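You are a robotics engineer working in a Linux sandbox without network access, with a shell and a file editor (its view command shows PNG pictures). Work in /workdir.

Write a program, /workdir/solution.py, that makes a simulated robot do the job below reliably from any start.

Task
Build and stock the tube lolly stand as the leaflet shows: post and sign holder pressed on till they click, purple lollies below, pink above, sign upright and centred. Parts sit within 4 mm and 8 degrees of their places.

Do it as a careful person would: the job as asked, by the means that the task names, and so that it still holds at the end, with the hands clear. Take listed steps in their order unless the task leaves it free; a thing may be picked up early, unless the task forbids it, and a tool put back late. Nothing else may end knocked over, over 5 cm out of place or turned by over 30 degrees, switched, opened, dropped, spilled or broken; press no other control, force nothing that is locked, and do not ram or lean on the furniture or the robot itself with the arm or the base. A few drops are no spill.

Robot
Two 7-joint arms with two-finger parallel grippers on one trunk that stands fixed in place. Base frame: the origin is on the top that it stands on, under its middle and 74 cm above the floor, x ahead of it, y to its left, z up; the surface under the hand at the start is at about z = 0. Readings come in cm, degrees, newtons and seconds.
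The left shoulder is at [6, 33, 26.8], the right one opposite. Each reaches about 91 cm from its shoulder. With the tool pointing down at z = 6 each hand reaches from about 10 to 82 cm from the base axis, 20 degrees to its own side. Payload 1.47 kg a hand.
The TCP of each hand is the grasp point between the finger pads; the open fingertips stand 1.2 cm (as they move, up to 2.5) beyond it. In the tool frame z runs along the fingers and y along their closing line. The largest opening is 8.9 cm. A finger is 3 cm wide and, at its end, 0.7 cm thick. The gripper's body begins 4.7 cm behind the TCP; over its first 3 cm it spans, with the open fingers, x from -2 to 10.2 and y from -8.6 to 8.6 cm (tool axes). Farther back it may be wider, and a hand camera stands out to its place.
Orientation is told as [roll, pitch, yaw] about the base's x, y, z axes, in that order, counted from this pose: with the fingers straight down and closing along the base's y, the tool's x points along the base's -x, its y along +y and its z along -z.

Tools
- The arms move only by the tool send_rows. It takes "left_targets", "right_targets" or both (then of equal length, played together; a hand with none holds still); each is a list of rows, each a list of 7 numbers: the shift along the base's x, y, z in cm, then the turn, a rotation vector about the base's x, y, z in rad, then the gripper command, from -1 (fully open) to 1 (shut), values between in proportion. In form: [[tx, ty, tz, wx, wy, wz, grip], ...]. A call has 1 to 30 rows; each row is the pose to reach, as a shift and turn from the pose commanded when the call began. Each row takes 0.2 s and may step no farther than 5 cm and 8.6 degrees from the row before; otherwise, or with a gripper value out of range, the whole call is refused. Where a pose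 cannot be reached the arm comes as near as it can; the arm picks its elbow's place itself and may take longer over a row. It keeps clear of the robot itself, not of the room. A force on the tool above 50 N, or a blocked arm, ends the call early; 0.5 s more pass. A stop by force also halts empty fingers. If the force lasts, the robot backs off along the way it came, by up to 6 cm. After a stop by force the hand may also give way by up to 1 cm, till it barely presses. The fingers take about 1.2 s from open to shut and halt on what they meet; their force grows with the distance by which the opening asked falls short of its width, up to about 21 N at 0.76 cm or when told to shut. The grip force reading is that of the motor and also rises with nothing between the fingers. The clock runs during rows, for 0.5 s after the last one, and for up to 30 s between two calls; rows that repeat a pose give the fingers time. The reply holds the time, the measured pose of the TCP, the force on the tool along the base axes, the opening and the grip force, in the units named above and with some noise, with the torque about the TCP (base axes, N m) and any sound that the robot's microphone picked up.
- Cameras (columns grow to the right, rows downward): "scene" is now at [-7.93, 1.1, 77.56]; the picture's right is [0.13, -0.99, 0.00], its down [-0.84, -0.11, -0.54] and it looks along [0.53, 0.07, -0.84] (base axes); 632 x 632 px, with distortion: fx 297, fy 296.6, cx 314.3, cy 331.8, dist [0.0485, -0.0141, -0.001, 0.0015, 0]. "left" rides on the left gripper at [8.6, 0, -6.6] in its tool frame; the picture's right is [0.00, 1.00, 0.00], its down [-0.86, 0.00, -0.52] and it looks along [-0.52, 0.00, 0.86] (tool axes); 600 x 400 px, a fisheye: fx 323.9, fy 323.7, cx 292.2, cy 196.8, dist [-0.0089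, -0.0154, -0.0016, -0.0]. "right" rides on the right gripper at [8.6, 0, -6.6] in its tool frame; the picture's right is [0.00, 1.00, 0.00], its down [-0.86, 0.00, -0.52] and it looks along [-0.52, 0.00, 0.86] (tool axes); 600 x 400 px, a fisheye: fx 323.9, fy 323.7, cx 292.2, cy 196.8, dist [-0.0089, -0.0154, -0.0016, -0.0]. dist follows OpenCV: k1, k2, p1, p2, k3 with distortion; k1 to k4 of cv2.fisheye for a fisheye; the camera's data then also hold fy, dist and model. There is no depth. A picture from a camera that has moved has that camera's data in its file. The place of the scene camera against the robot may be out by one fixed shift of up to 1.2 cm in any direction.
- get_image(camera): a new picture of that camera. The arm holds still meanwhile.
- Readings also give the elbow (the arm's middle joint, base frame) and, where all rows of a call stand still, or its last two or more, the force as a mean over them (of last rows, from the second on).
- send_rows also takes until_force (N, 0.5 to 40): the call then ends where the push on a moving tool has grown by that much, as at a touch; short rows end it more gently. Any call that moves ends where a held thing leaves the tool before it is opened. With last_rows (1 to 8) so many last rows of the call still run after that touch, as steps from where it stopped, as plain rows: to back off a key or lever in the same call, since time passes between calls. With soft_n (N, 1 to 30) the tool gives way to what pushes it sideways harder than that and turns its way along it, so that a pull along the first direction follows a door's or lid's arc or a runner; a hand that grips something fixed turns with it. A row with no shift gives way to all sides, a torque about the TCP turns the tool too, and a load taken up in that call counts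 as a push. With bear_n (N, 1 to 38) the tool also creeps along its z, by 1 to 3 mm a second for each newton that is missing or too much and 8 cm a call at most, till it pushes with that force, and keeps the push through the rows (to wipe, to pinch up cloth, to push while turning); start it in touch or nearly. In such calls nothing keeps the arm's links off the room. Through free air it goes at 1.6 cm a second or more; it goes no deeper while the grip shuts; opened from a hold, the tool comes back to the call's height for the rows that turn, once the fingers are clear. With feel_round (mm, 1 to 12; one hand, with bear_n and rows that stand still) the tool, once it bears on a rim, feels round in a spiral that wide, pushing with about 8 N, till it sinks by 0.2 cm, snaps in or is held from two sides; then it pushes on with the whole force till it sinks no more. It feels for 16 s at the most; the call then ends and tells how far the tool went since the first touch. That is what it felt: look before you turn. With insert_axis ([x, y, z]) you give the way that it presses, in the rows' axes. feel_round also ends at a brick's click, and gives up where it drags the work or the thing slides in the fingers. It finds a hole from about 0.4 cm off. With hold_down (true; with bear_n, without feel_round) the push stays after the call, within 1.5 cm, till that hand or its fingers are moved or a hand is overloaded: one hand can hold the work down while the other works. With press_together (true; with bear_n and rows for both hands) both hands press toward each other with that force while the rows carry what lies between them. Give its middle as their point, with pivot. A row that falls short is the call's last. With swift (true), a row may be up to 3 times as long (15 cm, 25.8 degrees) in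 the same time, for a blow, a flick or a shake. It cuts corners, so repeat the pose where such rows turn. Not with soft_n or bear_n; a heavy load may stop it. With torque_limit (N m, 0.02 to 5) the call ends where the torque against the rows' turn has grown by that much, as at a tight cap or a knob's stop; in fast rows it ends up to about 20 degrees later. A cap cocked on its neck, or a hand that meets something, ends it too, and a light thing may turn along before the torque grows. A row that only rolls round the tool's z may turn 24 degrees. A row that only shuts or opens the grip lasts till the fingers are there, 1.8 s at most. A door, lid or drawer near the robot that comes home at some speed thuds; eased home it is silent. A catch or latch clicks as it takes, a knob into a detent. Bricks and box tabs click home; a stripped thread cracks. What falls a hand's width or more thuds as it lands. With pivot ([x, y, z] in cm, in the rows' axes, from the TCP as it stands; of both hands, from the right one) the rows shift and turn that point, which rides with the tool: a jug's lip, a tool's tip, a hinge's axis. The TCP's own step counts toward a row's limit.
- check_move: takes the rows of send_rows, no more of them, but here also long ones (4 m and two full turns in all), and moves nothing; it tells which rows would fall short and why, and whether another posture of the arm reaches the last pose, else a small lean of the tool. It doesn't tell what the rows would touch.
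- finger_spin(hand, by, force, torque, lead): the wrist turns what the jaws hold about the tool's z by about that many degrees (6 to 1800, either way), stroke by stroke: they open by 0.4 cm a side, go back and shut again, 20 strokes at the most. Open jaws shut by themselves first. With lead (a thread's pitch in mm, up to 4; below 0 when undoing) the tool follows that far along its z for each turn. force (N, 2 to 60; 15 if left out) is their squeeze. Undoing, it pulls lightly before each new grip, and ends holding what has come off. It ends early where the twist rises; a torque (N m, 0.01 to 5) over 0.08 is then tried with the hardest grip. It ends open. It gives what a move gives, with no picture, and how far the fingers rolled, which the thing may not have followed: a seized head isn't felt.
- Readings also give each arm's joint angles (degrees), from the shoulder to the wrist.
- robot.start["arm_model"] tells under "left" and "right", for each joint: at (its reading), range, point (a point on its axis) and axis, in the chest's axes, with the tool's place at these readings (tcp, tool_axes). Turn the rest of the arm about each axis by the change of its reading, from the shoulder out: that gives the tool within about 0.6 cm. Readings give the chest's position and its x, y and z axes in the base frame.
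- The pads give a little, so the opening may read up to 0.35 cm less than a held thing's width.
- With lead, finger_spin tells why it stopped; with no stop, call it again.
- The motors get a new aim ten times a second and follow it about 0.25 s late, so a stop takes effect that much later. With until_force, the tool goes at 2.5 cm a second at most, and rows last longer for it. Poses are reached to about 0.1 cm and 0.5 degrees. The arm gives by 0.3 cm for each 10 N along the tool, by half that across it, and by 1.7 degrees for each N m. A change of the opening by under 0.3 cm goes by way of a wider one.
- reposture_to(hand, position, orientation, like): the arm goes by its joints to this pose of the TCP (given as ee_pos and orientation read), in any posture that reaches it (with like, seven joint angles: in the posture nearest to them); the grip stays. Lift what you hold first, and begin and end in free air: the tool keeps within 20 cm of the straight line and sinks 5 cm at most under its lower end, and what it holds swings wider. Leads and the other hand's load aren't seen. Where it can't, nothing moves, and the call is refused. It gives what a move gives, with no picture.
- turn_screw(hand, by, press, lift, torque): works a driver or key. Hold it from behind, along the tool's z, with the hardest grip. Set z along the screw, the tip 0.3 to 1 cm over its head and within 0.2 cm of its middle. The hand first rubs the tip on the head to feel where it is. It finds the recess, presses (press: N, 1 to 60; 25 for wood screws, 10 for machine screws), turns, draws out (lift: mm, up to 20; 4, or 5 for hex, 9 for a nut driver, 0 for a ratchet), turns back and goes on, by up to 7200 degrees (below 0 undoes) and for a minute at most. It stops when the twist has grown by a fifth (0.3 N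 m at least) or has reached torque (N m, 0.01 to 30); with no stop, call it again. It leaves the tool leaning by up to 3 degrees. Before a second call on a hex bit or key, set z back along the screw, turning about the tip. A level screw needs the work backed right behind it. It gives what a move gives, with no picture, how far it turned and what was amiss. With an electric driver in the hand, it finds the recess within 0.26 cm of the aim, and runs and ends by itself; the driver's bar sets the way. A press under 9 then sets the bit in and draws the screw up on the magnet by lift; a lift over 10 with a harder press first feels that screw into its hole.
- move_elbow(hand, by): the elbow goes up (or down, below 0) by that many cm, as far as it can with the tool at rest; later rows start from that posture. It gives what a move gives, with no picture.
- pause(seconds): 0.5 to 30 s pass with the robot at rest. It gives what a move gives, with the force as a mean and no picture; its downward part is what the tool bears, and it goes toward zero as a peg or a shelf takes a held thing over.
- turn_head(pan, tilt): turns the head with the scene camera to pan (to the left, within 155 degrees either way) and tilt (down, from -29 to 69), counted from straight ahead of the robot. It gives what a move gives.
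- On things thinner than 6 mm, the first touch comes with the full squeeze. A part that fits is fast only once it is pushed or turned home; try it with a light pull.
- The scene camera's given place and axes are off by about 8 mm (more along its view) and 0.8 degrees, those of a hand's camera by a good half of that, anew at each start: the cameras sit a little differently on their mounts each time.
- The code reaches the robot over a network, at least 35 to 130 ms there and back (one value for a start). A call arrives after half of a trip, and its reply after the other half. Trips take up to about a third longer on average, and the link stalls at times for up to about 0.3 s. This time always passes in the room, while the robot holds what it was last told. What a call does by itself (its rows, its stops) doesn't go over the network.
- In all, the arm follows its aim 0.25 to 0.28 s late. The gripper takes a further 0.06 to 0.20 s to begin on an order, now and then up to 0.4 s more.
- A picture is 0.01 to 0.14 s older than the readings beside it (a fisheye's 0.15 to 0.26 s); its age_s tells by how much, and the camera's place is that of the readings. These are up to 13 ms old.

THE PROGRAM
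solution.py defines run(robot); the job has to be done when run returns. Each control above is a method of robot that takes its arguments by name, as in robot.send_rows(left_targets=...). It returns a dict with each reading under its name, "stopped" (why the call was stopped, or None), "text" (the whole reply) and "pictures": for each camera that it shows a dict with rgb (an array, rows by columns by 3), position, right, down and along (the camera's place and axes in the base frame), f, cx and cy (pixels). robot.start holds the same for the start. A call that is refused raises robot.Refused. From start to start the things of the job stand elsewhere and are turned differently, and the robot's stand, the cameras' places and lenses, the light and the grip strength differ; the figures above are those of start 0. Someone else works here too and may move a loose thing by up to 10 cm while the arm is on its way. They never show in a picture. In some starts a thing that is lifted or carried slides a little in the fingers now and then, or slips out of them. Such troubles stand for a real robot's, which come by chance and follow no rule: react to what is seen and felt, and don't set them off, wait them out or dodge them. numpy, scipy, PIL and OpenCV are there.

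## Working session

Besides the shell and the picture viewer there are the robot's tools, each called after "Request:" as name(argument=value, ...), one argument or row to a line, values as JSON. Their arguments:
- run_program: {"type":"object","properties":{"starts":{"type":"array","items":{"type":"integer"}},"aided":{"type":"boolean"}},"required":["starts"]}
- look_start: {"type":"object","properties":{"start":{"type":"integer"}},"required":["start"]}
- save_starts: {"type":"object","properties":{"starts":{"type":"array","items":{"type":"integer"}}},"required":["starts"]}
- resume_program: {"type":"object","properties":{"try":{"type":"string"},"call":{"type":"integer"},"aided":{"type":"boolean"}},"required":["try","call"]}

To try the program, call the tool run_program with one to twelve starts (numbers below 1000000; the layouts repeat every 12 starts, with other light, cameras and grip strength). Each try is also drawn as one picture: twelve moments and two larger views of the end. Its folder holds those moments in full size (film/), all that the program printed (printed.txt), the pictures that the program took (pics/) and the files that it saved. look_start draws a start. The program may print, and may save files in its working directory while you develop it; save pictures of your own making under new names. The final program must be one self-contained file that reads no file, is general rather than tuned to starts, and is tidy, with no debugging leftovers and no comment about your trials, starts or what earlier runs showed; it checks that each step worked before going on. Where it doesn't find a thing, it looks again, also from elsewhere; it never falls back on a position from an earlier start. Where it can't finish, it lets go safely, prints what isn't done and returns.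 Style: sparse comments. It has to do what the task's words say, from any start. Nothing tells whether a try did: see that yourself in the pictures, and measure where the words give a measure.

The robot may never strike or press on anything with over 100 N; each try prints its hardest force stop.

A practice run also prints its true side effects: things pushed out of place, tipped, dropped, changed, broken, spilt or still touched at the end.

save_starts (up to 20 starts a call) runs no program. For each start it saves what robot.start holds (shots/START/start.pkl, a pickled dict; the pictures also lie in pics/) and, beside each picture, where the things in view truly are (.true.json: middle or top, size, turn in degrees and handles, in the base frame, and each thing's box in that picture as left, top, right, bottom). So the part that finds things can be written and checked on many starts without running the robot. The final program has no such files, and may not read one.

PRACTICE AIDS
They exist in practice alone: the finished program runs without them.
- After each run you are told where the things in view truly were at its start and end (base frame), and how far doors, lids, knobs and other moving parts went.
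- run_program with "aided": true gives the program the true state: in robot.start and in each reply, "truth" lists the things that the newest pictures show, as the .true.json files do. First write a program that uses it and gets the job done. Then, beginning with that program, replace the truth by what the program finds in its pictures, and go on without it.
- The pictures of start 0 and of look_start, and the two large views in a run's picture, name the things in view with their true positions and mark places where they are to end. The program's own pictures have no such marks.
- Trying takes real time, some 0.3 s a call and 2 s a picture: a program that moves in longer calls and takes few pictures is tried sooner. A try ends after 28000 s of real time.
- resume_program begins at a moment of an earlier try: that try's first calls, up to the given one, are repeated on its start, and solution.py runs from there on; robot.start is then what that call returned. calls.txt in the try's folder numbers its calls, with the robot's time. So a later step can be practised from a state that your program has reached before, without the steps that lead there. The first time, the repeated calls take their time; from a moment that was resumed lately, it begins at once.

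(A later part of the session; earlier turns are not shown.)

Request:
run_program(
  starts=[137,138,139,140,141,142,143,144,145,146,147,148],
)

```text
start 137: the program ran to its end; ended at 900 s after 453 calls; force stops 0; side effects: none; picture: runs/050_start137/film.png
truly, at the start (base frame, cm): weighted stand foot middle [37.4, 5.3, 1.9], turned -82.0 degrees; upper tier middle [25.0, 24.3, 1.2], turned -92.0 degrees; stand sign middle [21.2, -15.0, 5.1], turned -91.0 degrees; purple tube lolly middle [46.1, 28.6, 4.0], turned 133.0 degrees; purple tube lolly middle [42.2, 22.3, 4.0], turned -62.0 degrees; purple tube lolly middle [34.3, 21.3, 4.0], turned 108.0 degrees; pink tube lolly middle [40.1, -9.1, 4.0], turned -176.0 degrees; pink tube lolly middle [34.5, -7.7, 4.0], turned 3.0 degrees; pink tube lolly middle [23.3, -3.9, 4.0], turned 44.0 degrees; pink tube lolly middle [25.2, -35.9, 4.0], turned -159.0 degrees; stand post middle [17.8, 10.2, 8.2], turned -77.0 degrees; leaflet middle [59.7, 9.2, 13.3], turned -91.0 degrees; grape lolly tray middle [33.0, 39.0, 1.1], turned -90.0 degrees; strawberry lolly tray middle [33.0, -25.0, 1.1], turned -90.0 degrees; sign rest middle [21.2, -15.0, 1.0], turned -91.0 degrees; parts block middle [18.6, 6.8, 1.3], turned -77.0 degrees
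truly, at the end (base frame, cm): weighted stand foot middle [37.4, 5.3, 1.9], turned -82.0 degrees; upper tier middle [37.5, 5.3, 13.8], turned 97.0 degrees; stand sign middle [37.6, 5.3, 25.8], turned -82.0 degrees; purple tube lolly middle [31.0, 4.4, 5.8], turned 36.0 degrees; purple tube lolly middle [38.4, -1.2, 5.8], turned -87.0 degrees; purple tube lolly middle [44.0, 6.3, 5.8], turned -84.0 degrees; purple tube lolly middle [36.6, 11.8, 5.8], turned 86.0 degrees; pink tube lolly middle [40.7, 2.8, 17.0], turned 10.0 degrees; pink tube lolly middle [34.3, 7.8, 17.0], turned 116.0 degrees; pink tube lolly middle [34.9, 2.1, 17.0], turned -8.0 degrees; pink tube lolly middle [40.0, 8.6, 17.0], turned -107.0 degrees; stand post middle [37.4, 5.3, 9.4], turned -82.0 degrees; sign holder middle [37.5, 5.3, 19.0], turned 98.0 degrees; grape lolly tray middle [33.0, 39.0, 1.1], turned -90.0 degrees; strawberry lolly tray middle [33.0, -25.0, 1.1], turned -90.0 degrees; leaflet middle [59.7, 9.2, 13.3], turned -91.0 degrees
Setback: the fingers met something on their way to the tier part.
The stand is built and stocked.

start 138: the program ran to its end; ended at 1015 s after 501 calls; force stops 0; side effects: none; picture: runs/050_start138/film.png
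truly, at the start (base frame, cm): weighted stand foot middle [35.7, 1.4, 1.9], turned 94.0 degrees; upper tier middle [35.9, 19.0, 1.2], turned -86.0 degrees; stand sign middle [19.8, -8.0, 5.1], turned -85.0 degrees; purple tube lolly middle [25.0, 27.0, 4.0], turned 69.0 degrees; purple tube lolly middle [13.2, 25.9, 4.0], turned -121.0 degrees; purple tube lolly middle [45.0, 31.3, 4.0], turned 2.0 degrees; purple tube lolly middle [20.5, 42.7, 4.0], turned 96.0 degrees; pink tube lolly middle [22.9, -19.1, 4.0], turned -123.0 degrees; pink tube lolly middle [44.1, -14.5, 4.0], turned -27.0 degrees; pink tube lolly middle [49.3, -31.6, 4.0], turned 40.0 degrees; pink tube lolly middle [10.8, -2.9, 4.0], turned -123.0 degrees; stand post middle [18.9, 9.7, 8.2], turned -71.0 degrees; sign holder middle [23.2, 17.9, 3.9], turned -82.0 degrees; leaflet middle [58.5, 3.2, 13.3], turned -92.0 degrees; strawberry lolly tray middle [33.0, -25.0, 1.1], turned -90.0 degrees; sign rest middle [19.8, -8.0, 1.0], turned -85.0 degrees
truly, at the end (base frame, cm): weighted stand foot middle [35.7, 1.4, 1.9], turned 94.0 degrees; upper tier middle [35.7, 1.4, 13.8], turned 94.0 degrees; stand sign middle [35.8, 1.6, 25.8], turned -86.0 degrees; purple tube lolly middle [29.1, 0.9, 5.8], turned 13.0 degrees; purple tube lolly middle [36.1, -5.1, 5.8], turned 123.0 degrees; purple tube lolly middle [35.2, 8.0, 5.8], turned -38.0 degrees; purple tube lolly middle [42.3, 1.8, 5.8], turned 9.0 degrees; pink tube lolly middle [38.8, -1.3, 17.0], turned -134.0 degrees; pink tube lolly middle [33.0, -1.6, 17.0], turned -40.0 degrees; pink tube lolly middle [38.4, 4.5, 17.0], turned -42.0 degrees; pink tube lolly middle [32.6, 4.1, 17.0], turned 47.0 degrees; stand post middle [35.7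, 1.4, 9.4], turned -86.0 degrees; sign holder middle [35.7, 1.4, 19.0], turned -87.0 degrees; grape lolly tray middle [33.0, 39.0, 1.1], turned -90.0 degrees; strawberry lolly tray middle [33.0, -25.0, 1.1], turned -90.0 degrees
Setback: the pink slipped out of the fingers.
The stand is built and stocked.

start 139: the program ran to its end; ended at 741 s after 398 calls; force stops 0; side effects: none; picture: runs/050_start139/film.png
truly, at the start (base frame, cm): weighted stand foot middle [39.5, 4.4, 1.9], turned -3.0 degrees; upper tier middle [38.0, 22.4, 1.2], turned 177.0 degrees; stand sign middle [13.3, 2.7, 5.1], turned -98.0 degrees; purple tube lolly middle [39.2, 38.0, 4.4], turned 35.0 degrees; purple tube lolly middle [51.6, 37.8, 4.0], turned 59.0 degrees; purple tube lolly middle [9.9, 25.6, 4.0], turned -162.0 degrees; purple tube lolly middle [32.0, 54.0, 4.0], turned -80.0 degrees; pink tube lolly middle [20.8, -11.9, 4.0], turned 109.0 degrees; pink tube lolly middle [27.2, 1.0, 4.0], turned 80.0 degrees; pink tube lolly middle [14.9, -13.5, 4.0], turned -56.0 degrees; pink tube lolly middle [27.4, -12.5, 4.0], turned -94.0 degrees; stand post middle [16.8, 20.1, 8.2], turned -60.0 degrees; sign holder middle [24.3, 8.5, 1.7], turned -58.0 degrees; grape lolly tray middle [35.8, 39.4, 1.1], turned -91.0 degrees; gumball refill box middle [57.0, 79.0, 5.0], turned -98.0 degrees; leaflet middle [61.0, 4.2, 13.3], turned -90.0 degrees
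truly, at the end (base frame, cm): weighted stand foot middle [39.5, 4.4, 1.9], turned -3.0 degrees; upper tier middle [39.4, 4.4, 13.8], turned 177.0 degrees; stand sign middle [39.4, 4.3, 25.8], turned -3.0 degrees; purple tube lolly middle [32.9, 4.8, 5.8], turned 47.0 degrees; purple tube lolly middle [39.2, -2.2, 5.8], turned -34.0 degrees; purple tube lolly middle [46.0, 4.2, 5.8], turned -29.0 degrees; purple tube lolly middle [39.8, 11.1, 5.8], turned -143.0 degrees; pink tube lolly middle [36.7, 7.5, 17.0], turned 31.0 degrees; pink tube lolly middle [36.4, 1.7, 17.0], turned 91.0 degrees; pink tube lolly middle [42.5, 7.2, 17.0], turned 76.0 degrees; pink tube lolly middle [42.1, 1.4, 17.0], turned -159.0 degrees; stand post middle [39.5, 4.4, 9.4], turned -3.0 degrees; sign holder middle [39.5, 4.4, 19.0], turned -3.0 degrees; grape lolly tray middle [35.8, 39.4, 1.1], turned -91.0 degrees; strawberry lolly tray middle [33.0, -25.0, 1.1], turned -90.0 degrees
The stand is built and stocked.

start 140: the program ran to its end; ended at 1183 s after 577 calls; force stops 0; side effects: none; picture: runs/050_start140/film.png
truly, at the start (base frame, cm): weighted stand foot middle [39.3, -5.7, 1.9], turned -86.0 degrees; upper tier middle [13.4, 19.2, 1.2], turned -12.0 degrees; stand sign middle [11.6, -14.1, 5.1], turned -86.0 degrees; purple tube lolly middle [42.3, 7.1, 4.0], turned 139.0 degrees; purple tube lolly middle [51.9, 38.3, 4.0], turned 41.0 degrees; purple tube lolly middle [44.1, 14.4, 4.0], turned 100.0 degrees; purple tube lolly middle [37.1, 7.5, 4.0], turned -16.0 degrees; pink tube lolly middle [24.9, -11.7, 4.0], turned -74.0 degrees; pink tube lolly middle [32.8, -22.7, 4.0], turned -56.0 degrees; pink tube lolly middle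 [37.1, -51.0, 4.0], turned -114.0 degrees; pink tube lolly middle [21.8, -38.3, 4.0], turned -151.0 degrees; stand post middle [20.1, 6.1, 8.2], turned -129.0 degrees; sign holder middle [22.5, -17.7, 3.9], turned -73.0 degrees; strawberry lolly tray middle [33.0, -35.0, 1.1], turned -90.0 degrees; leaflet middle [61.4, -8.1, 13.3], turned -91.0 degrees; parts block middle [17.9, 3.3, 1.3], turned -129.0 degrees
truly, at the end (base frame, cm): weighted stand foot middle [39.3, -5.7, 1.9], turned -86.0 degrees; upper tier middle [39.3, -5.7, 13.8], turned 94.0 degrees; stand sign middle [39.4, -5.5, 25.8], turned -86.0 degrees; purple tube lolly middle [39.8, -12.2, 5.8], turned 128.0 degrees; purple tube lolly middle [32.7, -6.1, 5.8], turned -61.0 degrees; purple tube lolly middle [38.9, 0.9, 5.8], turned -33.0 degrees; purple tube lolly middle [45.9, -5.2, 5.8], turned -28.0 degrees; pink tube lolly middle [36.2, -3.0, 17.0], turned -175.0 degrees; pink tube lolly middle [36.7, -8.8, 17.0], turned -36.0 degrees; pink tube lolly middle [42.4, -8.3, 17.0], turned -157.0 degrees; pink tube lolly middle [42.0, -2.5, 17.0], turned -102.0 degrees; stand post middle [39.3, -5.7, 9.4], turned -86.0 degrees; sign holder middle [39.3, -5.6, 19.0], turned -86.0 degrees; strawberry lolly tray middle [33.0, -35.0, 1.1], turned -90.0 degrees; grape lolly tray middle [33.0, 29.0, 1.1], turned -90.0 degrees; leaflet middle [61.4, -8.1, 13.3], turned -91.0 degrees
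Setback: the purple slipped out of the fingers.
Setback: the pink slipped out of the fingers.
The stand is built and stocked.

start 141: the program ran to its end; ended at 867 s after 430 calls; force stops 0; side effects: none; picture: runs/050_start141/film.png
truly, at the start (base frame, cm): weighted stand foot middle [33.6, 3.1, 1.9], turned -90.0 degrees; upper tier middle [15.6, 17.6, 1.2], turned -59.0 degrees; stand sign middle [16.0, -13.9, 5.1], turned -76.0 degrees; purple tube lolly middle [28.3, 44.9, 4.0], turned 146.0 degrees; purple tube lolly middle [16.4, 36.4, 4.0], turned -135.0 degrees; purple tube lolly middle [8.1, 43.8, 4.0], turned 160.0 degrees; purple tube lolly middle [27.0, 22.1, 4.0], turned -43.0 degrees; pink tube lolly middle [20.1, -4.1, 4.0], turned -31.0 degrees; pink tube lolly middle [24.1, -17.3, 4.0], turned 42.0 degrees; pink tube lolly middle [4.7, -15.8, 4.0], turned -3.0 degrees; pink tube lolly middle [29.2, -33.9, 4.4], turned 150.0 degrees; stand post middle [13.0, 4.2, 8.2], turned -90.0 degrees; sign holder middle [29.4, -15.8, 3.9], turned 163.0 degrees; leaflet middle [55.6, -1.6, 13.3], turned -89.0 degrees; grape lolly tray middle [28.0, 34.0, 1.1], turned -90.0 degrees; strawberry lolly tray middle [34.5, -34.0, 1.1], turned -120.0 degrees
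truly, at the end (base frame, cm): weighted stand foot middle [33.6, 3.0, 1.9], turned -90.0 degrees; upper tier middle [33.6, 3.1, 13.8], turned -91.0 degrees; stand sign middle [33.7, 3.1, 25.8], turned -90.0 degrees; purple tube lolly middle [33.7, 9.7, 5.8], turned 25.0 degrees; purple tube lolly middle [40.2, 3.0, 5.8], turned 135.0 degrees; purple tube lolly middle [33.6, -3.5, 5.8], turned 69.0 degrees; purple tube lolly middle [27.0, 3.1, 5.8], turned -73.0 degrees; pink tube lolly middle [36.5, 0.1, 17.0], turned 44.0 degrees; pink tube lolly middle [30.8, 6.0, 17.0], turned 162.0 degrees; pink tube lolly middle [36.6, 5.9, 17.0], turned 11.0 degrees; pink tube lolly middle [30.7, 0.2, 17.0], turned -180.0 degrees; stand post middle [33.6, 3.0, 9.4], turned -90.0 degrees; sign holder middle [33.7, 3.1, 19.0], turned -90.0 degrees; strawberry lolly tray middle [34.5, -34.0, 1.1], turned -120.0 degrees; grape lolly tray middle [28.0, 34.0, 1.1], turned -90.0 degrees
The stand is built and stocked.

start 142: the program ran to its end; ended at 1986 s after 918 calls; force stops 0; side effects: none; picture: runs/050_start142/film.png
truly, at the start (base frame, cm): weighted stand foot middle [40.5, 1.0, 1.9], turned 0.0 degrees; upper tier middle [36.4, 20.7, 1.2], turned -93.0 degrees; stand sign middle [21.9, -12.3, 5.1], turned -84.0 degrees; purple tube lolly middle [20.3, 27.3, 4.0], turned 2.0 degrees; purple tube lolly middle [25.9, 23.5, 4.0], turned -78.0 degrees; purple tube lolly middle [45.8, 37.4, 4.0], turned 176.0 degrees; purple tube lolly middle [22.8, 49.9, 4.0], turned 73.0 degrees; pink tube lolly middle [31.1, -17.6, 4.0], turned 175.0 degrees; pink tube lolly middle [44.0, -13.2, 4.0], turned 102.0 degrees; pink tube lolly middle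 [27.7, -6.3, 4.0], turned -20.0 degrees; pink tube lolly middle [44.5, -31.1, 4.0], turned -41.0 degrees; stand post middle [22.6, 9.7, 8.2], turned -109.0 degrees; sign holder middle [13.7, 18.4, 3.9], turned -149.0 degrees; leaflet middle [61.4, 5.7, 13.3], turned -90.0 degrees; grape lolly tray middle [33.0, 39.0, 1.1], turned -90.0 degrees; parts block middle [21.5, 6.4, 1.3], turned -109.0 degrees
truly, at the end (base frame, cm): weighted stand foot middle [40.5, 1.0, 1.9], turned 0.0 degrees; upper tier middle [36.4, 20.7, 1.2], turned -93.0 degrees; stand sign middle [21.9, -12.3, 5.1], turned -84.0 degrees; purple tube lolly middle [31.8, -40.2, 1.1], turned -91.0 degrees; purple tube lolly middle [40.5, 7.6, 5.8], turned -107.0 degrees; purple tube lolly middle [33.9, 1.0, 5.8], turned 131.0 degrees; purple tube lolly middle [50.2, -1.6, 1.1], turned 175.0 degrees; pink tube lolly middle [31.1, -17.6, 4.0], turned 175.0 degrees; pink tube lolly middle [44.0, -13.2, 4.0], turned 102.0 degrees; pink tube lolly middle [27.7, -6.3, 4.0], turned -20.0 degrees; pink tube lolly middle [44.5, -31.1, 4.0], turned -41.0 degrees; stand post middle [22.6, 9.7, 8.2], turned -109.0 degrees; sign holder middle [13.7, 18.4, 3.9], turned -149.0 degrees; grape lolly tray middle [33.9, 38.8, 1.1], turned -88.0 degrees; strawberry lolly tray middle [33.9, -25.5, 1.1], turned -86.0 degrees
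Setback: the purple slipped out of the fingers.
Setback: the purple slipped out of the fingers.
Setback: the purple slipped out of the fingers.
Setback: the purple slipped out of the fingers.
Setback: the fingers shut to 0.0 cm on the purple part.
Setback: the fingers shut to 0.0 cm on the purple part.
Setback: the fingers shut to 0.0 cm on the purple part.
Setback: the fingers shut to 0.0 cm on the purple part.
Setback: the fingers met something on their way to the purple part.
Setback: the fingers shut to 0.0 cm on the purple part.
Setback: the fingers shut to 0.0 cm on the purple part.
Setback: the fingers shut to 0.0 cm on the purple part.
Setback: the fingers shut to 0.0 cm on the purple part.
Not done: purple, purple, post, tier, holder, pink, pink, pink, pink, sign, centring the sign

start 143: the program ran to its end; ended at 837 s after 449 calls; force stops 0; side effects: none; picture: runs/050_start143/film.png
truly, at the start (base frame, cm): weighted stand foot middle [35.3, 7.7, 1.9], turned -81.0 degrees; upper tier middle [14.6, 21.5, 1.2], turned 3.0 degrees; stand sign middle [23.2, -9.7, 5.1], turned -93.0 degrees; purple tube lolly middle [21.5, 40.1, 4.0], turned -33.0 degrees; purple tube lolly middle [34.6, 49.5, 4.0], turned -44.0 degrees; purple tube lolly middle [44.2, 20.9, 4.0], turned -128.0 degrees; purple tube lolly middle [33.1, 27.9, 4.0], turned -94.0 degrees; pink tube lolly middle [41.4, -16.3, 4.0], turned 129.0 degrees; pink tube lolly middle [41.4, -31.5, 4.4], turned -46.0 degrees; pink tube lolly middle [14.6, -19.5, 4.0], turned -55.0 degrees; pink tube lolly middle [29.7, -10.7, 4.0], turned 81.0 degrees; stand post middle [16.2, 9.1, 8.2], turned -84.0 degrees; sign holder middle [13.2, -10.4, 3.9], turned 172.0 degrees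; leaflet middle [59.7, -1.0, 13.3], turned -94.0 degrees; grape lolly tray middle [33.0, 39.0, 1.1], turned -90.0 degrees; sign rest middle [23.2, -9.7, 1.0], turned -93.0 degrees
truly, at the end (base frame, cm): weighted stand foot middle [35.3, 7.7, 1.9], turned -81.0 degrees; upper tier middle [35.4, 7.7, 13.8], turned 98.0 degrees; stand sign middle [35.4, 7.8, 25.8], turned -82.0 degrees; purple tube lolly middle [36.4, 1.2, 5.8], turned -99.0 degrees; purple tube lolly middle [28.9, 6.7, 5.8], turned 175.0 degrees; purple tube lolly middle [41.8, 8.7, 5.8], turned -134.0 degrees; purple tube lolly middle [34.4, 14.2, 5.8], turned -130.0 degrees; pink tube lolly middle [32.9, 4.5, 17.0], turned 137.0 degrees; pink tube lolly middle [32.1, 10.2, 17.0], turned 113.0 degrees; pink tube lolly middle [37.9, 11.0, 17.0], turned 163.0 degrees; pink tube lolly middle [38.7, 5.2, 17.0], turned 59.0 degrees; stand post middle [35.3, 7.7, 9.4], turned -81.0 degrees; sign holder middle [35.4, 7.7, 19.0], turned 99.0 degrees; strawberry lolly tray middle [36.4, -27.9, 1.1], turned -98.0 degrees; grape lolly tray middle [33.0, 39.0, 1.1], turned -90.0 degrees
Setback: the fingers met something on their way to the tier part.
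The stand is built and stocked.

start 144: the program ran to its end; ended at 784 s after 421 calls; force stops 0; side effects: none; picture: runs/050_start144/film.png
truly, at the start (base frame, cm): weighted stand foot middle [36.8, -4.1, 1.9], turned 82.0 degrees; upper tier middle [35.0, 17.2, 1.2], turned 46.0 degrees; stand sign middle [20.5, -8.8, 5.1], turned -68.0 degrees; purple tube lolly middle [30.7, 51.3, 4.0], turned -66.0 degrees; purple tube lolly middle [48.6, 39.6, 4.0], turned -71.0 degrees; purple tube lolly middle [22.3, 19.3, 4.0], turned 115.0 degrees; purple tube lolly middle [46.8, 28.1, 4.0], turned 18.0 degrees; pink tube lolly middle [14.6, -18.0, 4.0], turned 124.0 degrees; pink tube lolly middle [31.0, -16.5, 4.0], turned 3.0 degrees; pink tube lolly middle [20.2, -16.9, 4.0], turned 93.0 degrees; pink tube lolly middle [37.7, -36.1, 4.0], turned -101.0 degrees; stand post middle [19.4, 11.4, 8.2], turned -108.0 degrees; sign holder middle [3.4, 17.2, 3.9], turned -92.0 degrees; leaflet middle [59.6, 10.8, 13.3], turned -90.0 degrees; grape lolly tray middle [33.0, 39.0, 1.1], turned -90.0 degrees; sign rest middle [20.5, -8.8, 1.0], turned -68.0 degrees
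truly, at the end (base frame, cm): weighted stand foot middle [36.8, -4.1, 1.9], turned 82.0 degrees; upper tier middle [36.8, -4.1, 13.8], turned -98.0 degrees; stand sign middle [36.8, -4.2, 25.8], turned -98.0 degrees; purple tube lolly middle [30.3, -3.2, 5.8], turned -151.0 degrees; purple tube lolly middle [37.8, 2.4, 5.8], turned -124.0 degrees; purple tube lolly middle [35.9, -10.7, 5.8], turned 47.0 degrees; purple tube lolly middle [43.3, -5.1, 5.8], turned 25.0 degrees; pink tube lolly middle [40.0, -1.7, 17.0], turned 132.0 degrees; pink tube lolly middle [34.3, -0.9, 17.0], turned -50.0 degrees; pink tube lolly middle [39.2, -7.4, 17.0], turned -5.0 degrees; pink tube lolly middle [33.5, -6.6, 17.0], turned -80.0 degrees; stand post middle [36.8, -4.1, 9.4], turned -97.0 degrees; sign holder middle [36.8, -4.2, 19.0], turned -99.0 degrees; grape lolly tray middle [33.0, 39.0, 1.1], turned -90.0 degrees; strawberry lolly tray middle [33.0, -25.0, 1.1], turned -90.0 degrees; leaflet middle [59.6, 10.8, 13.3], turned -90.0 degrees
The stand is built and stocked.

start 145: the program ran to its end; ended at 875 s after 437 calls; force stops 0; side effects: none; picture: runs/050_start145/film.png
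truly, at the start (base frame, cm): weighted stand foot middle [35.8, 6.4, 1.9], turned -90.0 degrees; upper tier middle [34.1, 23.3, 1.2], turned -98.0 degrees; stand sign middle [29.3, -8.8, 5.1], turned -123.0 degrees; purple tube lolly middle [19.4, 18.9, 4.0], turned 9.0 degrees; purple tube lolly middle [38.9, 50.4, 4.0], turned 110.0 degrees; purple tube lolly middle [6.8, 12.1, 4.0], turned 19.0 degrees; pink tube lolly middle [48.2, -19.1, 4.0], turned -57.0 degrees; pink tube lolly middle [35.5, -33.9, 4.4], turned 132.0 degrees; pink tube lolly middle [29.3, -22.8, 4.4], turned -167.0 degrees; pink tube lolly middle [26.5, -16.5, 4.0], turned -11.0 degrees; stand post middle [20.3, 10.2, 8.2], turned -83.0 degrees; sign holder middle [23.6, -4.0, 0.8], turned 176.0 degrees; leaflet middle [57.8, 14.1, 13.3], turned -91.0 degrees; grape lolly tray middle [33.0, 39.0, 1.1], turned -90.0 degrees; sign rest middle [29.3, -8.8, 1.0], turned -123.0 degrees; strawberry lolly tray middle [33.6, -29.0, 1.1], turned -102.0 degrees
truly, at the end (base frame, cm): weighted stand foot middle [35.8, 6.4, 1.9], turned -90.0 degrees; upper tier middle [35.8, 6.4, 13.8], turned 90.0 degrees; stand sign middle [35.8, 6.4, 25.8], turned -90.0 degrees; purple tube lolly middle [35.8, -0.1, 5.8], turned -5.0 degrees; purple tube lolly middle [35.9, 13.0, 5.8], turned 19.0 degrees; purple tube lolly middle [42.3, 6.4, 5.8], turned -98.0 degrees; purple tube lolly middle [29.2, 6.4, 5.8], turned 34.0 degrees; pink tube lolly middle [32.9, 3.6, 17.0], turned -42.0 degrees; pink tube lolly middle [38.7, 3.6, 17.0], turned -80.0 degrees; pink tube lolly middle [32.9, 9.4, 17.0], turned 14.0 degrees; pink tube lolly middle [38.7, 9.3, 17.0], turned 108.0 degrees; stand post middle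 [35.8, 6.4, 9.4], turned -90.0 degrees; sign holder middle [35.8, 6.4, 19.0], turned -91.0 degrees; leaflet middle [57.8, 14.1, 13.3], turned -91.0 degrees; strawberry lolly tray middle [33.6, -29.0, 1.1], turned -102.0 degrees; grape lolly tray middle [33.0, 39.0, 1.1], turned -90.0 degrees
The stand is built and stocked.

start 146: the program ran to its end; ended at 979 s after 451 calls; force stops 0; side effects: none; picture: runs/050_start146/film.png
truly, at the start (base frame, cm): weighted stand foot middle [35.1, 10.8, 1.9], turned -93.0 degrees; upper tier middle [24.6, 28.4, 1.2], turned -79.0 degrees; stand sign middle [22.2, -6.0, 5.1], turned -91.0 degrees; purple tube lolly middle [39.0, 24.0, 4.0], turned -86.0 degrees; purple tube lolly middle [12.8, 24.4, 4.0], turned -122.0 degrees; purple tube lolly middle [52.7, 31.3, 4.0], turned 41.0 degrees; purple tube lolly middle [44.7, 54.0, 4.0], turned 117.0 degrees; pink tube lolly middle [14.5, 0.4, 4.0], turned -29.0 degrees; pink tube lolly middle [15.5, -13.9, 4.0], turned 21.0 degrees; pink tube lolly middle [39.2, -9.5, 4.0], turned -131.0 degrees; pink tube lolly middle [23.5, -16.8, 4.0], turned -7.0 degrees; stand post middle [18.5, 15.8, 8.2], turned -94.0 degrees; sign holder middle [31.0, -3.1, 3.9], turned 98.0 degrees; leaflet middle [56.4, 4.4, 13.3], turned -90.0 degrees; strawberry lolly tray middle [36.6, -17.4, 1.1], turned -104.0 degrees; sign rest middle [22.2, -6.0, 1.0], turned -91.0 degrees
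truly, at the end (base frame, cm): weighted stand foot middle [35.1, 10.8, 1.9], turned -93.0 degrees; upper tier middle [35.1, 10.8, 13.8], turned 87.0 degrees; stand sign middle [35.2, 10.9, 25.8], turned -93.0 degrees; purple tube lolly middle [28.6, 11.1, 5.8], turned -119.0 degrees; purple tube lolly middle [34.9, 4.2, 5.8], turned -155.0 degrees; purple tube lolly middle [41.8, 10.5, 5.8], turned -81.0 degrees; purple tube lolly middle [35.5, 17.4, 5.8], turned 54.0 degrees; pink tube lolly middle [32.4, 13.8, 17.0], turned -78.0 degrees; pink tube lolly middle [37.9, 7.7, 17.0], turned -12.0 degrees; pink tube lolly middle [32.0, 8.1, 17.0], turned -134.0 degrees; pink tube lolly middle [38.2, 13.5, 17.0], turned -85.0 degrees; stand post middle [35.1, 10.8, 9.4], turned -93.0 degrees; sign holder middle [35.1, 10.8, 19.0], turned 87.0 degrees; grape lolly tray middle [33.0, 44.0, 1.1], turned -90.0 degrees; strawberry lolly tray middle [36.6, -17.4, 1.1], turned -104.0 degrees
The stand is built and stocked.

start 147: the program ran to its end; ended at 814 s after 432 calls; force stops 0; side effects: none; picture: runs/050_start147/film.png
truly, at the start (base frame, cm): weighted stand foot middle [36.8, 5.2, 1.9], turned -97.0 degrees; upper tier middle [17.5, 23.2, 1.2], turned 96.0 degrees; stand sign middle [16.3, -14.7, 5.1], turned -63.0 degrees; purple tube lolly middle [54.4, 40.1, 4.0], turned -158.0 degrees; purple tube lolly middle [15.2, 13.3, 4.0], turned 74.0 degrees; purple tube lolly middle [31.8, 32.2, 4.4], turned -62.0 degrees; purple tube lolly middle [33.9, 19.6, 4.0], turned 64.0 degrees; pink tube lolly middle [50.0, -23.4, 4.0], turned 96.0 degrees; pink tube lolly middle [45.5, -28.9, 4.0], turned -65.0 degrees; pink tube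 lolly middle [37.4, -10.2, 4.0], turned 164.0 degrees; pink tube lolly middle [33.7, -16.1, 4.0], turned -132.0 degrees; stand post middle [21.8, 6.5, 8.2], turned -91.0 degrees; sign holder middle [14.3, -4.8, 3.9], turned 36.0 degrees; leaflet middle [59.2, 3.5, 13.3], turned -94.0 degrees; grape lolly tray middle [37.3, 30.8, 1.1], turned -89.0 degrees; parts block middle [21.8, 3.0, 1.3], turned -91.0 degrees
truly, at the end (base frame, cm): weighted stand foot middle [36.8, 5.2, 1.9], turned -97.0 degrees; upper tier middle [36.8, 5.2, 13.8], turned 83.0 degrees; stand sign middle [36.9, 5.2, 25.8], turned -97.0 degrees; purple tube lolly middle [36.0, -1.4, 5.8], turned 90.0 degrees; purple tube lolly middle [30.3, 5.9, 5.8], turned 22.0 degrees; purple tube lolly middle [43.4, 4.3, 5.8], turned -99.0 degrees; purple tube lolly middle [37.7, 11.7, 5.8], turned 117.0 degrees; pink tube lolly middle [34.3, 8.5, 17.0], turned 149.0 degrees; pink tube lolly middle [39.3, 2.0, 17.0], turned -134.0 degrees; pink tube lolly middle [40.1, 7.8, 17.0], turned -143.0 degrees; pink tube lolly middle [33.6, 2.7, 17.0], turned -154.0 degrees; stand post middle [36.8, 5.2, 9.4], turned -97.0 degrees; sign holder middle [36.8, 5.2, 19.0], turned 83.0 degrees; grape lolly tray middle [37.2, 30.8, 1.1], turned -89.0 degrees; strawberry lolly tray middle [33.0, -30.0, 1.1], turned -90.0 degrees
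The stand is built and stocked.

start 148: the program ran to its end; ended at 802 s after 427 calls; force stops 0; side effects: none; picture: runs/050_start148/film.png
truly, at the start (base frame, cm): weighted stand foot middle [34.1, 5.9, 1.9], turned -92.0 degrees; upper tier middle [17.0, 18.2, 1.2], turned 78.0 degrees; stand sign middle [24.7, -12.5, 5.1], turned -104.0 degrees; purple tube lolly middle [30.1, 20.1, 4.0], turned -30.0 degrees; purple tube lolly middle [42.7, 18.6, 4.0], turned 75.0 degrees; purple tube lolly middle [22.9, 31.2, 4.0], turned 60.0 degrees; purple tube lolly middle [46.5, 34.2, 4.4], turned 64.0 degrees; pink tube lolly middle [37.9, -9.8, 4.0], turned 22.0 degrees; pink tube lolly middle [17.8, -15.4, 4.0], turned -168.0 degrees; pink tube lolly middle [6.3, -22.3, 4.0], turned -104.0 degrees; pink tube lolly middle [39.5, -16.0, 4.0], turned -118.0 degrees; stand post middle [17.0, 4.8, 8.2], turned -99.0 degrees; sign holder middle [47.1, -14.0, 3.9], turned -41.0 degrees; grape lolly tray middle [41.8, 32.3, 1.1], turned -84.0 degrees; leaflet middle [61.6, -7.7, 13.3], turned -90.0 degrees; sign rest middle [24.7, -12.5, 1.0], turned -104.0 degrees
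truly, at the end (base frame, cm): weighted stand foot middle [34.1, 5.9, 1.9], turned -92.0 degrees; upper tier middle [34.1, 6.0, 13.8], turned 88.0 degrees; stand sign middle [34.2, 6.1, 25.8], turned -92.0 degrees; purple tube lolly middle [34.3, 12.6, 5.8], turned -32.0 degrees; purple tube lolly middle [33.9, -0.6, 5.8], turned 44.0 degrees; purple tube lolly middle [40.7, 5.7, 5.8], turned 28.0 degrees; purple tube lolly middle [27.5, 6.1, 5.8], turned 17.0 degrees; pink tube lolly middle [37.0, 3.0, 17.0], turned -57.0 degrees; pink tube lolly middle [31.3, 8.9, 17.0], turned 175.0 degrees; pink tube lolly middle [37.2, 8.8, 17.0], turned 179.0 degrees; pink tube lolly middle [31.1, 3.2, 17.0], turned 166.0 degrees; stand post middle [34.1, 5.9, 9.4], turned -92.0 degrees; sign holder middle [34.1, 5.9, 19.0], turned -92.0 degrees; grape lolly tray middle [41.8, 32.3, 1.1], turned -84.0 degrees; strawberry lolly tray middle [33.0, -30.0, 1.1], turned -90.0 degrees
The stand is built and stocked.
```

View /workdir/runs/050_start142/film.png

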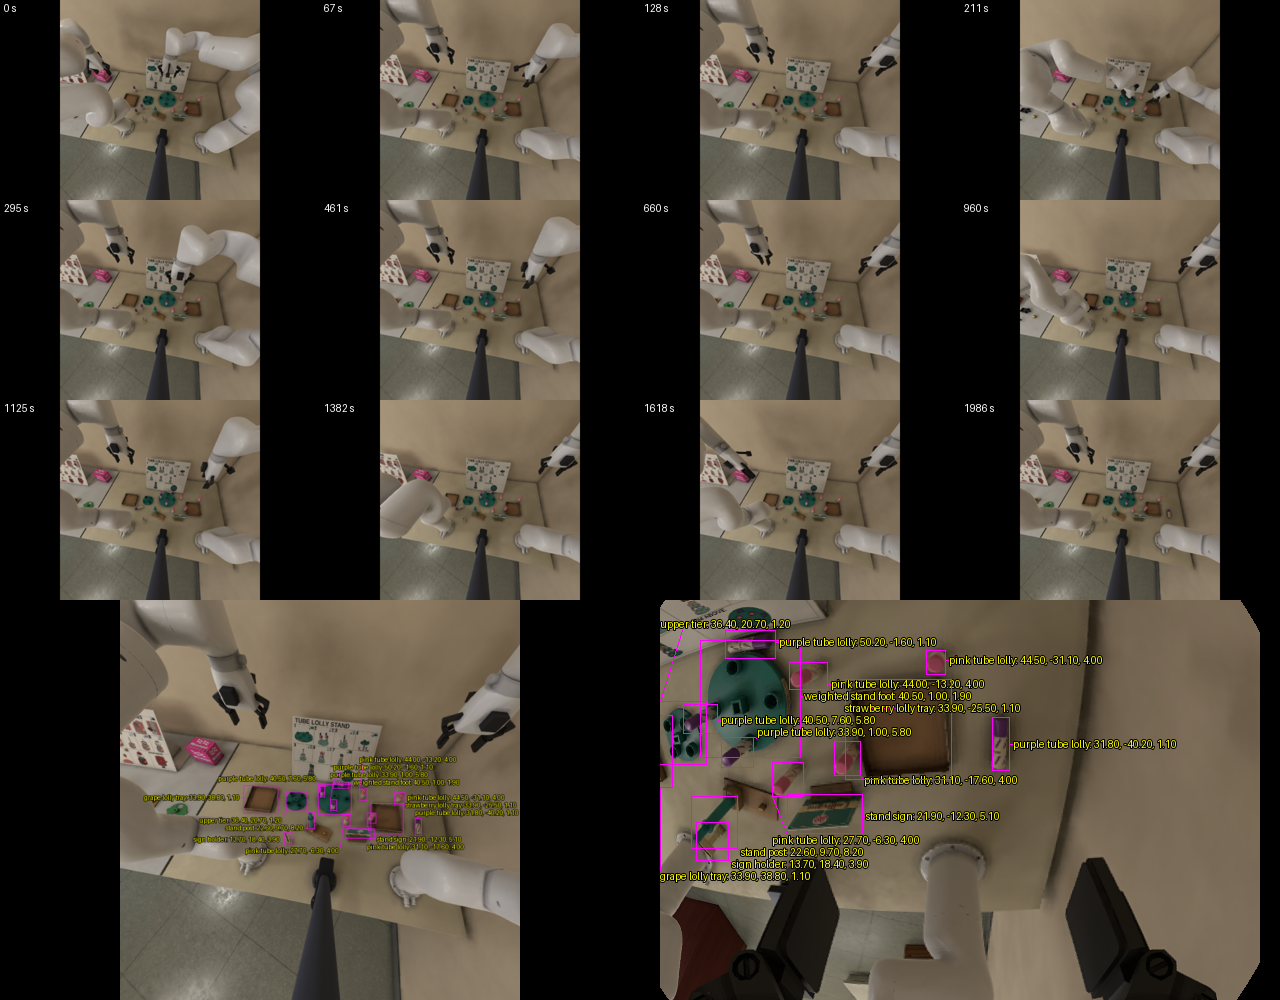

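```bash
cd /workdir && ls runs/050_start142 runs/050_start142/film; ls runs/050_start142/pics | wc -l; ls runs/050_start142/pics | head -5; head -5 runs/050_start142/calls.txt | cut -c1-300; cat dev/calls.py; cat dev/rec.py; cat dev/lim.py; cat dev/mkresume.py; cat dev/lib.py
```

```text
runs/050_start142:
calls.txt
film
film.png
pics
printed.txt
solution.py

runs/050_start142/film:
00_0s.png
01_67s.png
02_128s.png
03_211s.png
04_295s.png
05_461s.png
06_660s.png
07_960s.png
08_1125s.png
09_1382s.png
10_1618s.png
11_1986s.png
558
000_left.json
000_left.png
000_right.json
000_right.png
000_scene.json
1 1.1 s send_rows
2 4.5 s reposture_to
3 13.2 s send_rows
4 15.8 s send_rows
5 19.4 s reposture_to
import pickle,numpy as np,sys
log=pickle.load(open('/workdir/runs/%s/log.pkl'%sys.argv[1],'rb'))
for i in range(int(sys.argv[2]),int(sys.argv[3])):
    n,k,r=log[i];h=k.get('hand') or k.get('camera') or [x for x in ('left','right') if x+'_targets' in k][0]
    a={a:np.round(b,1).tolist() for a,b in k.items() if a in('position','orientation','like','until_force')}
    if n=='send_rows': a['rows']=(len(k[h+'_targets']),np.round(k[h+'_targets'][-1],2).tolist())
    print(i,n[:6],h,a,r if isinstance(r,str) else (r[h+'_ee_pos'],r[h+'_joint angles'] if 'q' in sys.argv else r[h+'_contact_force'],r[h+'_width'],(r['stopped'] or '')[:30]) if h+'_ee_pos' in r else '')


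# ---- development recorder
import pickle as _pk, traceback as _tb
np.set_printoptions(precision=2,suppress=True,linewidth=200)
_KN={'foot':'weighted stand foot','tier':'upper tier','sign':'stand sign','post':'stand post','holder':'sign holder','purple':'purple tube lolly','pink':'pink tube lolly','leaflet':'leaflet','tray':'lolly tray','block':'parts block','rest':'sign rest'}
_HT={'foot':1.9,'tier':1.2,'sign':4.5,'post':7.35,'holder':3.9,'purple':4,'pink':4,'tray':1.1,'block':1.3,'rest':1}
_OUT=[];_LIMIT=900
def _say(*a): _OUT.append('%4d '%(len(REC.log)-1)+' '.join(str(x) for x in a))
def _err(kind,pose,last=2):
    c=apply(pose,(9.65,0,13.3) if kind=='leaflet' else (0,0,_HT[kind]))
    T=[t for tr in REC.truths[:-last-1:-1] for t in tr if _KN[kind] in t['name']]
    if not T: return str(c)
    t=min(T,key=lambda t:np.linalg.norm(c-t['centre']))
    return 'err'+str(np.r_[c-t['centre'],0 if kind in LOLLIES else wrap(yaw_of(pose)-t['yaw']+(90 if kind=='leaflet' else 0),90 if kind=='tray' else 180),lean_of(pose)-t['tilt']])
class _Rec:
    def __init__(s, robot):
        s._r=robot; s.start=robot.start; s.Refused=robot.Refused; s.log=[('start',{},robot.start)]; s.truths=[];s.fits=[];s.marks=[]
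    def __getattr__(s,name):
        f=getattr(s._r,name)
        def call(**k):
            if len(s.log)>_LIMIT: raise RuntimeError('call limit')
            try: r=f(**k)
            except s.Refused as e:
                s.log.append((name,k,str(e))); _say('  [refused %s: %s]'%(name,str(e)[:200])); raise
            s.log.append((name,k,r))
            if name=='get_image': s.truths.append(r.get('truth') or [])
            extra=[l for l in r['text'].split('\n') if not l.startswith(('left','right','chest','head','clock','taken','truth'))]
            extra=[l.replace('stopped in row 3 ','').replace('; the commanded pose is now the measured one','') for l in extra if 'as much as was asked' not in l and 'stops so far' not in l and 'every row is' not in l]
            if extra: _say('  [%s %s]'%(name,extra))
            return r
        return call
_fit_part=fit_part
def fit_part(views,kind,*a,**k):
    f=_fit_part(views,kind,*a,**k);REC.fits.append((kind.replace('held ',''),f.support,np.array(f.each),f.count,f.pose));del REC.fits[:-30];return f
def _last(kind,pose):
    F=[f for f in REC.fits if f[0]==kind and np.allclose(f[4],pose)] or [f for f in REC.fits if f[0]==kind]
    return 'sup %s n%d'%(F[-1][2],F[-1][3]) if F else ''
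def _wrap(cls,name,after,before=None):
    raw=cls.__dict__[name];f=raw.__func__ if isinstance(raw,staticmethod) else raw
    def g(*a,**k):
        b=before(*a,**k) if before else None
        try: r=f(*a,**k)
        except Setback as e: _say('  !',name,e);raise
        after(r,b,*a,**k);return r
    setattr(cls,name,staticmethod(g) if isinstance(raw,staticmethod) else g)
def _mark(j,tag): REC.marks.append((len(REC.log)-1,tag,[(p.kind,p.pose,bool(p.seat),p.lost) for p in j.table.parts],{a.hand:(a.camera.mount,a.held and (a.held.kind,a.hold)) for a in j.arms}))
def _stock(r,b,j,views):
    _mark(j,'stock')
    _say('STOCK',len(views),'views; edges',j.table.bounds,[np.r_[a.camera.mount[:3,3],np.degrees(rotvec(a.camera.mount[:3,:3]))] for a in j.arms] if not b else '')
    for p in j.table.parts:
        e=_err(p.kind,p.pose,len(views)+8)
        if not e.startswith('err') or np.abs(np.array(e[4:-1].split(),float)*(1,1,1,.06,.06)).max()>(1.2 if p.kind=='leaflet' else .25) or lean_of(p.pose)>3: _say('     ',p.kind,'seated'*bool(p.seat),p.pose[:3,3],'lean %.0f'%lean_of(p.pose),e)
    _say('      missing',[k for k,n in STOCK.items() if len(j.table.all(k))<n],'empty',len(j.empty_seats()))
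_wrap(Job,'take_stock',_stock,lambda j,v:j.calibrated)
def _pick0(j,g): _say('PICK',g.kind,g.arm.hand,g.source[:3,3],'lean %.0f cost %.1f pitch %.0f'%(lean_of(g.source),g.total,lean_of(g.pose@frame(rotation=TOOL_DOWN))))
def _pick1(r,b,j,g): _mark(j,'picked');_say('   picked',r,'w',g.arm.width)
_wrap(Job,'pick',_pick1,_pick0)
def _shut(a):
    if not REC.fits: return
    F=REC.fits[-1];F=max([f for f in REC.fits[-9:] if f[0]=='post'],key=lambda f:f[1]) if F[0]=='post' else F
    _say('   hover',_err(F[0],F[4],3),'sup',F[2],'n',F[3])
_wrap(Arm,'shut',lambda *a:None,_shut)
def _base(r,b,j,views):
    for p,q in b: _say('   base',p.kind,_err(p.kind,p.pose),_last(p.kind,np.eye(4)),'moved %.2f %.1f'%gap(q,p.pose))
_wrap(Job,'sight_stand',_base,lambda j,v:[(p,p.pose) for p in j.table.parts if p.kind=='foot' or p.kind=='tier' and p.seat])
_wrap(Job,'press_on',lambda r,b,j,p,s:b<len(REC.log) and _say('   press',r),lambda *a:len(REC.log))
_wrap(Job,'centre_sign',lambda r,b,j:[_say('   signfit',_err('sign',f[4],4),apply(inverse(j.table.one('sign').pose)@f[4],4.5*UP),round(lean_of(f[4]),1),f[2]) if f[0]=='sign' else _say('      slot',_err('holder',f[4])) for f in REC.fits],lambda *a:REC.fits.clear())
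def _hold(r,b,j,a,views):
    _mark(j,'hold');d=a.hold@inverse(b)
    _say('   hold','' if r else 'UNSEEN',_err(a.held.kind,a.held.pose),_last(a.held.kind,a.held.pose),'tip moved',(a.hold-b)[:3,3],'swing %.1f'%np.degrees(rotvec(d[:3,:3])[1]))
_wrap(Job,'sight_hold',_hold,lambda j,a,v:a.hold)
_wrap(Job,'push_home',lambda r,b,j,a,s,w:_say('   push',r,'off',(a.held.pose-s.pose)[:3,3],'F',a.reading('contact_force')))
def _place(r,b,j,a,s): _mark(j,'placed');_say('   placed',r,'seat'*bool(b.seat),_err(b.kind,b.pose),_last(b.kind,b.pose))
_wrap(Job,'place',_place,lambda j,a,s:a.held)
_wrap(Job,'shove',lambda r,b,j,p:lean_of(p.pose)>30 and (_mark(j,'shove'),_say('SHOVE',r,p.kind,b[:3,3],'->',p.pose[:3,3])),lambda j,p:p.pose)
_wrap(Job,'call_witness',lambda r,b,j,a,s:r or _say('   no witness'))
_run=run
def run(robot):
    global REC
    REC=_Rec(robot); t=time.time(); c=time.process_time()
    try: _run(REC)
    except Exception: _say(_tb.format_exc());print(_tb.format_exc().strip().split('\n')[-1])
    finally:
        if type(robot).__name__!='Replay':
            open('dev.txt','w').write('\n'.join(_OUT)+'\n')
            for n,k,r in REC.log:
                for p in (r.get('pictures') or {}).values() if isinstance(r,dict) else (): p.pop('rgb',None)
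            _pk.dump(REC.log,open('log.pkl','wb'));_pk.dump(REC.marks,open('marks.pkl','wb'))
        print('calls %d, real %.0f s, cpu %.0f s'%(len(REC.log),time.time()-t,time.process_time()-c))
_LIMIT=1000
"""python3 dev/mkresume.py RUN markcall right left -> /tmp/res.py, which restores the program's knowledge"""
import pickle,sys,numpy as np
marks=pickle.load(open('/workdir/runs/%s/marks.pkl'%sys.argv[1],'rb'));m=[m for m in marks if m[0]<=int(sys.argv[2])][-1]
parts=[(k,np.round(p,5).tolist(),s,l) for k,p,s,l in m[2]];mounts={h:np.round(v[0],6).tolist() for h,v in m[3].items()}
open('/tmp/res.py','w').write('''
_init=Job.__init__
def _restore(j,robot):
    _init(j,robot);j.calibrated=True;j.table.bounds[:2]=%s,%s;j.table.parts=[]
    def fix(p): p=np.array(p);return frame(p[:3,3],Rotation.from_matrix(p[:3,:3]).as_matrix())
    for k,p,s,l in %r: j.table.parts.append(Part(k,fix(p),s or None));j.table.parts[-1].lost=l
    for p in j.table.parts:
        if p.seat: p.seat=min((s for s in j.seats if s.kind==p.kind),key=lambda s:gap(s.pose,p.pose)[0])
    for k,p in %r: j.homes[k]=Seat(j.table,k,None,fix(p),HOME_DEPTH[k])
    for a in j.arms: a.camera.mount=fix(%r[a.hand]);a.grip=float(np.clip(1-2*a.width/8.9,-1,1))
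Job.__init__=_restore
'''%(sys.argv[3],sys.argv[4],parts,[(k,p.tolist()) for k,p,s,l in marks[0][2] if k in('post','sign') and p[2,2]>.999 and p[2,3]<1],mounts))
print(m[0],m[1])
import glob,pickle,time,os
for _f in sorted(glob.glob('/workdir/src/*.py'),key=lambda f:f.replace('a_','a0')): exec(compile(open(_f).read(),_f,'exec'))
np.set_printoptions(precision=2,suppress=True,linewidth=170)
def tool_of(st,h): return frame(st[h+'_ee_pos'],Rotation.from_euler('xyz',st[h+'_orientation'],degrees=True).as_matrix()@TOOL_DOWN)
COLS=[cylinder(5,0,31,None,6,y) for y in (-33,33)]
def loadlog(path):
    log=pickle.load(open('/workdir/runs/'+path+'/log.pkl','rb'));F=iter(picfiles(path))
    for n,k,r in log:
        if n=='get_image' and 'rgb' not in r['pictures'][k['camera']]: r['pictures'][k['camera']]['rgb']=cv2.imread(next(F))[...,::-1].copy()
    return log
def logviews(path,cams=None,learn=True):
    log=loadlog(path);out=[];last=log[0][2]
    cams=cams or {h:Camera() for h in HANDS}
    for i,(n,k,r) in enumerate(log):
        if isinstance(r,dict) and 'clock' in r: last=r
        if n=='get_image':
            h=k['camera'];T=tool_of(last,h)
            v=View(r['pictures'][h],cams[h],finger_solids(T,last[h+'_width'])+COLS+TRUNK);v.hand=h;v.truth=r.get('truth');v.call=i;v.state=last;v.tool=T;out.append(v)
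            if learn and len(out)<=13: v.learn_table()
    return out
KN={'foot':'weighted stand foot','tier':'upper tier','sign':'stand sign','post':'stand post','holder':'sign holder','purple':'purple tube lolly','pink':'pink tube lolly','leaflet':'leaflet','tray':'lolly tray','block':'parts block','rest':'sign rest'}
HT={'foot':1.9,'tier':1.2,'sign':4.5,'post':7.35,'holder':3.9,'purple':4,'pink':4,'tray':1.1,'block':1.3,'rest':1}
def centre(kind,pose): return apply(pose,(9.65,0,13.3) if kind=='leaflet' else (0,0,HT[kind]))
def truths(V,kind):
    T={}
    for v in V:
        for t in v.truth or []:
            if KN[kind] in t['name']: T[tuple(t['centre'])]=t
    return list(T.values())
def err(V,kind,pose):
    c=centre(kind,pose);T=truths(V,kind)
    if not T: return None
    t=min(T,key=lambda t:np.linalg.norm(c-t['centre']))
    return np.r_[c-t['centre'],0 if kind in('purple','pink') else wrap(yaw_of(pose)-t['yaw']+(90 if kind=='leaflet' else 0),90 if kind=='tray' else 180),lean_of(pose)-t['tilt']]
def bgr(v,gain=1.4): return np.ascontiguousarray((255*(v.rgb[...,::-1]/255.)**(1/gain)).astype(np.uint8))
def tile(ims,cols,out):
    H=max(i.shape[0] for i in ims);W=max(i.shape[1] for i in ims)
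    ims=[np.pad(i,((0,H-i.shape[0]),(0,W-i.shape[1]),(0,0))) for i in ims]
    while len(ims)%cols: ims.append(ims[0]*0)
    cv2.imwrite('/workdir/pics/'+out,np.vstack([np.hstack(ims[i:i+cols]) for i in range(0,len(ims),cols)]))
def draw(v,kind,pose,others=(),size=380,pad=12,gain=1.4,marks=True):
    e=Edges(v,kind,pose,2,others);pts=e.expected if len(e.expected) else v.project(pose[:3,3])[None]
    c=(pts.max(0)+pts.min(0))/2;r=(pts.max(0)-pts.min(0)).max()/2+pad;s=size/(2*r)
    M=np.array([[-s,0,size/2+s*c[0]],[0,-s,size/2+s*c[1]]]);im=cv2.warpAffine(bgr(v,gain),M,(size,size),flags=cv2.INTER_CUBIC)
    if marks:
      for p,f,w,o in zip(e.expected,e.found,e.weight,e.outline):
        P=lambda p:tuple(int(x) for x in np.round((M@np.r_[p,1])*16))
        cv2.circle(im,P(p),20,((0,255,0) if o else (255,255,0)) if w>.3 else (0,0,255),-1,cv2.LINE_AA,4)
        if w>.3: cv2.line(im,P(p),P(f),(255,0,255),1,cv2.LINE_AA,4)
    return im
def ortho(v,o,ex,ey,w,h,s=40,grid=1.,gain=1.5):
    a=np.arange(w[0]*s,w[1]*s)/s;b=np.arange(h[1]*s,h[0]*s,-1)/s
    P=np.array(o,float)+a[None,:,None]*np.array(ex,float)+b[:,None,None]*np.array(ey,float)
    uv=v.project(P).astype(np.float32);im=cv2.remap(bgr(v,gain),uv[...,0],uv[...,1],cv2.INTER_CUBIC);ov=im.copy()
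    for x in np.arange(np.ceil(w[0]/grid)*grid,w[1],grid):
        u=int(round((x-w[0])*s));cv2.line(ov,(u,0),(u,im.shape[0]),(255,0,0),1);[cv2.putText(i,'%g'%x,(u+1,10),0,.35,(0,255,255)) for i in (im,ov)]
    for y in np.arange(np.ceil(h[0]/grid)*grid,h[1],grid):
        u=int(round((h[1]-y)*s));cv2.line(ov,(0,u),(im.shape[1],u),(255,0,0),1);[cv2.putText(i,'%g'%y,(0,u-1),0,.35,(0,255,255)) for i in (im,ov)]
    return cv2.addWeighted(im,.75,ov,.25,0)
def cams_of(m):
    cams={h:Camera() for h in HANDS}
    for h,x in zip(HANDS,np.reshape(m,(2,6))): cams[h].mount=twist(x)
    return cams
def mv(c): return np.r_[c.mount[:3,3],np.degrees(rotvec(c.mount[:3,:3]))]
def tagged(run,cams):
    V={v.call:v for v in logviews(run,cams,learn=False)};D={}
    for i,t,h,hold in pickle.load(open('/workdir/runs/%s/tags.pkl'%run,'rb')):
        V[i].hold=hold;D.setdefault(t,V[i])
    return D
def picfiles(run): return sorted([f for f in glob.glob('/workdir/runs/%s/pics/*.png'%run) if not os.path.basename(f).startswith('000_')],key=lambda f:int(os.path.basename(f).split('_')[0]))
def readpic(f):
    import json
    p=json.load(open(f[:-4]+'.json'));p['rgb']=cv2.imread(f)[...,::-1].copy();return p
def rawsheet(run,idx,cols=4,scale=.55,out='a.png'):
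    F=picfiles(run);ims=[]
    for i in idx:
        im=cv2.resize((255*(cv2.imread(F[i])/255.)**(1/1.3)).astype(np.uint8),None,fx=scale,fy=scale,interpolation=cv2.INTER_AREA);cv2.putText(im,'%d %s'%(i,os.path.basename(F[i])[:-4]),(3,14),0,.45,(0,255,255));ims.append(im)
    tile(ims,cols,out)
def state_at(run,call,log=None):
    """views and table as the program had them at the first mark from this call on"""
    marks=pickle.load(open('/workdir/runs/%s/marks.pkl'%run,'rb'));m=next(m for m in marks if m[0]>=call)
    T=Table();T.parts=[Part(k,p) for k,p,s,l in m[2] if not l];cams={h:Camera() for h in HANDS}
    for h in HANDS: cams[h].mount=m[3][h][0]
    return m,T,cams
def runviews(run,cams,lo=0,hi=10**9):
    log=pickle.load(open('/workdir/runs/'+run+'/log.pkl','rb'));F=picfiles(run);F=iter(F[len(F)-sum(n=='get_image' for n,k,r in log):]);out=[];last=log[0][2];n0=0
    class L: state=last
    T=Table();A={h:Arm(L,h,T) for h in HANDS};A['left'].other,A['right'].other=A['right'],A['left'];time.sleep=lambda s:None
    for i,(n,k,r) in enumerate(log):
        if isinstance(r,dict) and 'clock' in r: L.state=r
        if n=='get_image':
            f=next(F);n0+=1;h=k['camera']
            if n0>13 and not lo<=i<=hi: continue
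            r['pictures'][h]['rgb']=cv2.imread(f)[...,::-1].copy();L.call=lambda *a,**k:r;A[h].camera=cams[h];v=A[h].look()
            v.hand=h;v.truth=r.get('truth');v.call=i;v.state=L.state;v.tool=A[h].tool
            if n0<=13: v.learn_table()
            if lo<=i<=hi: out.append(v)
    return out
```

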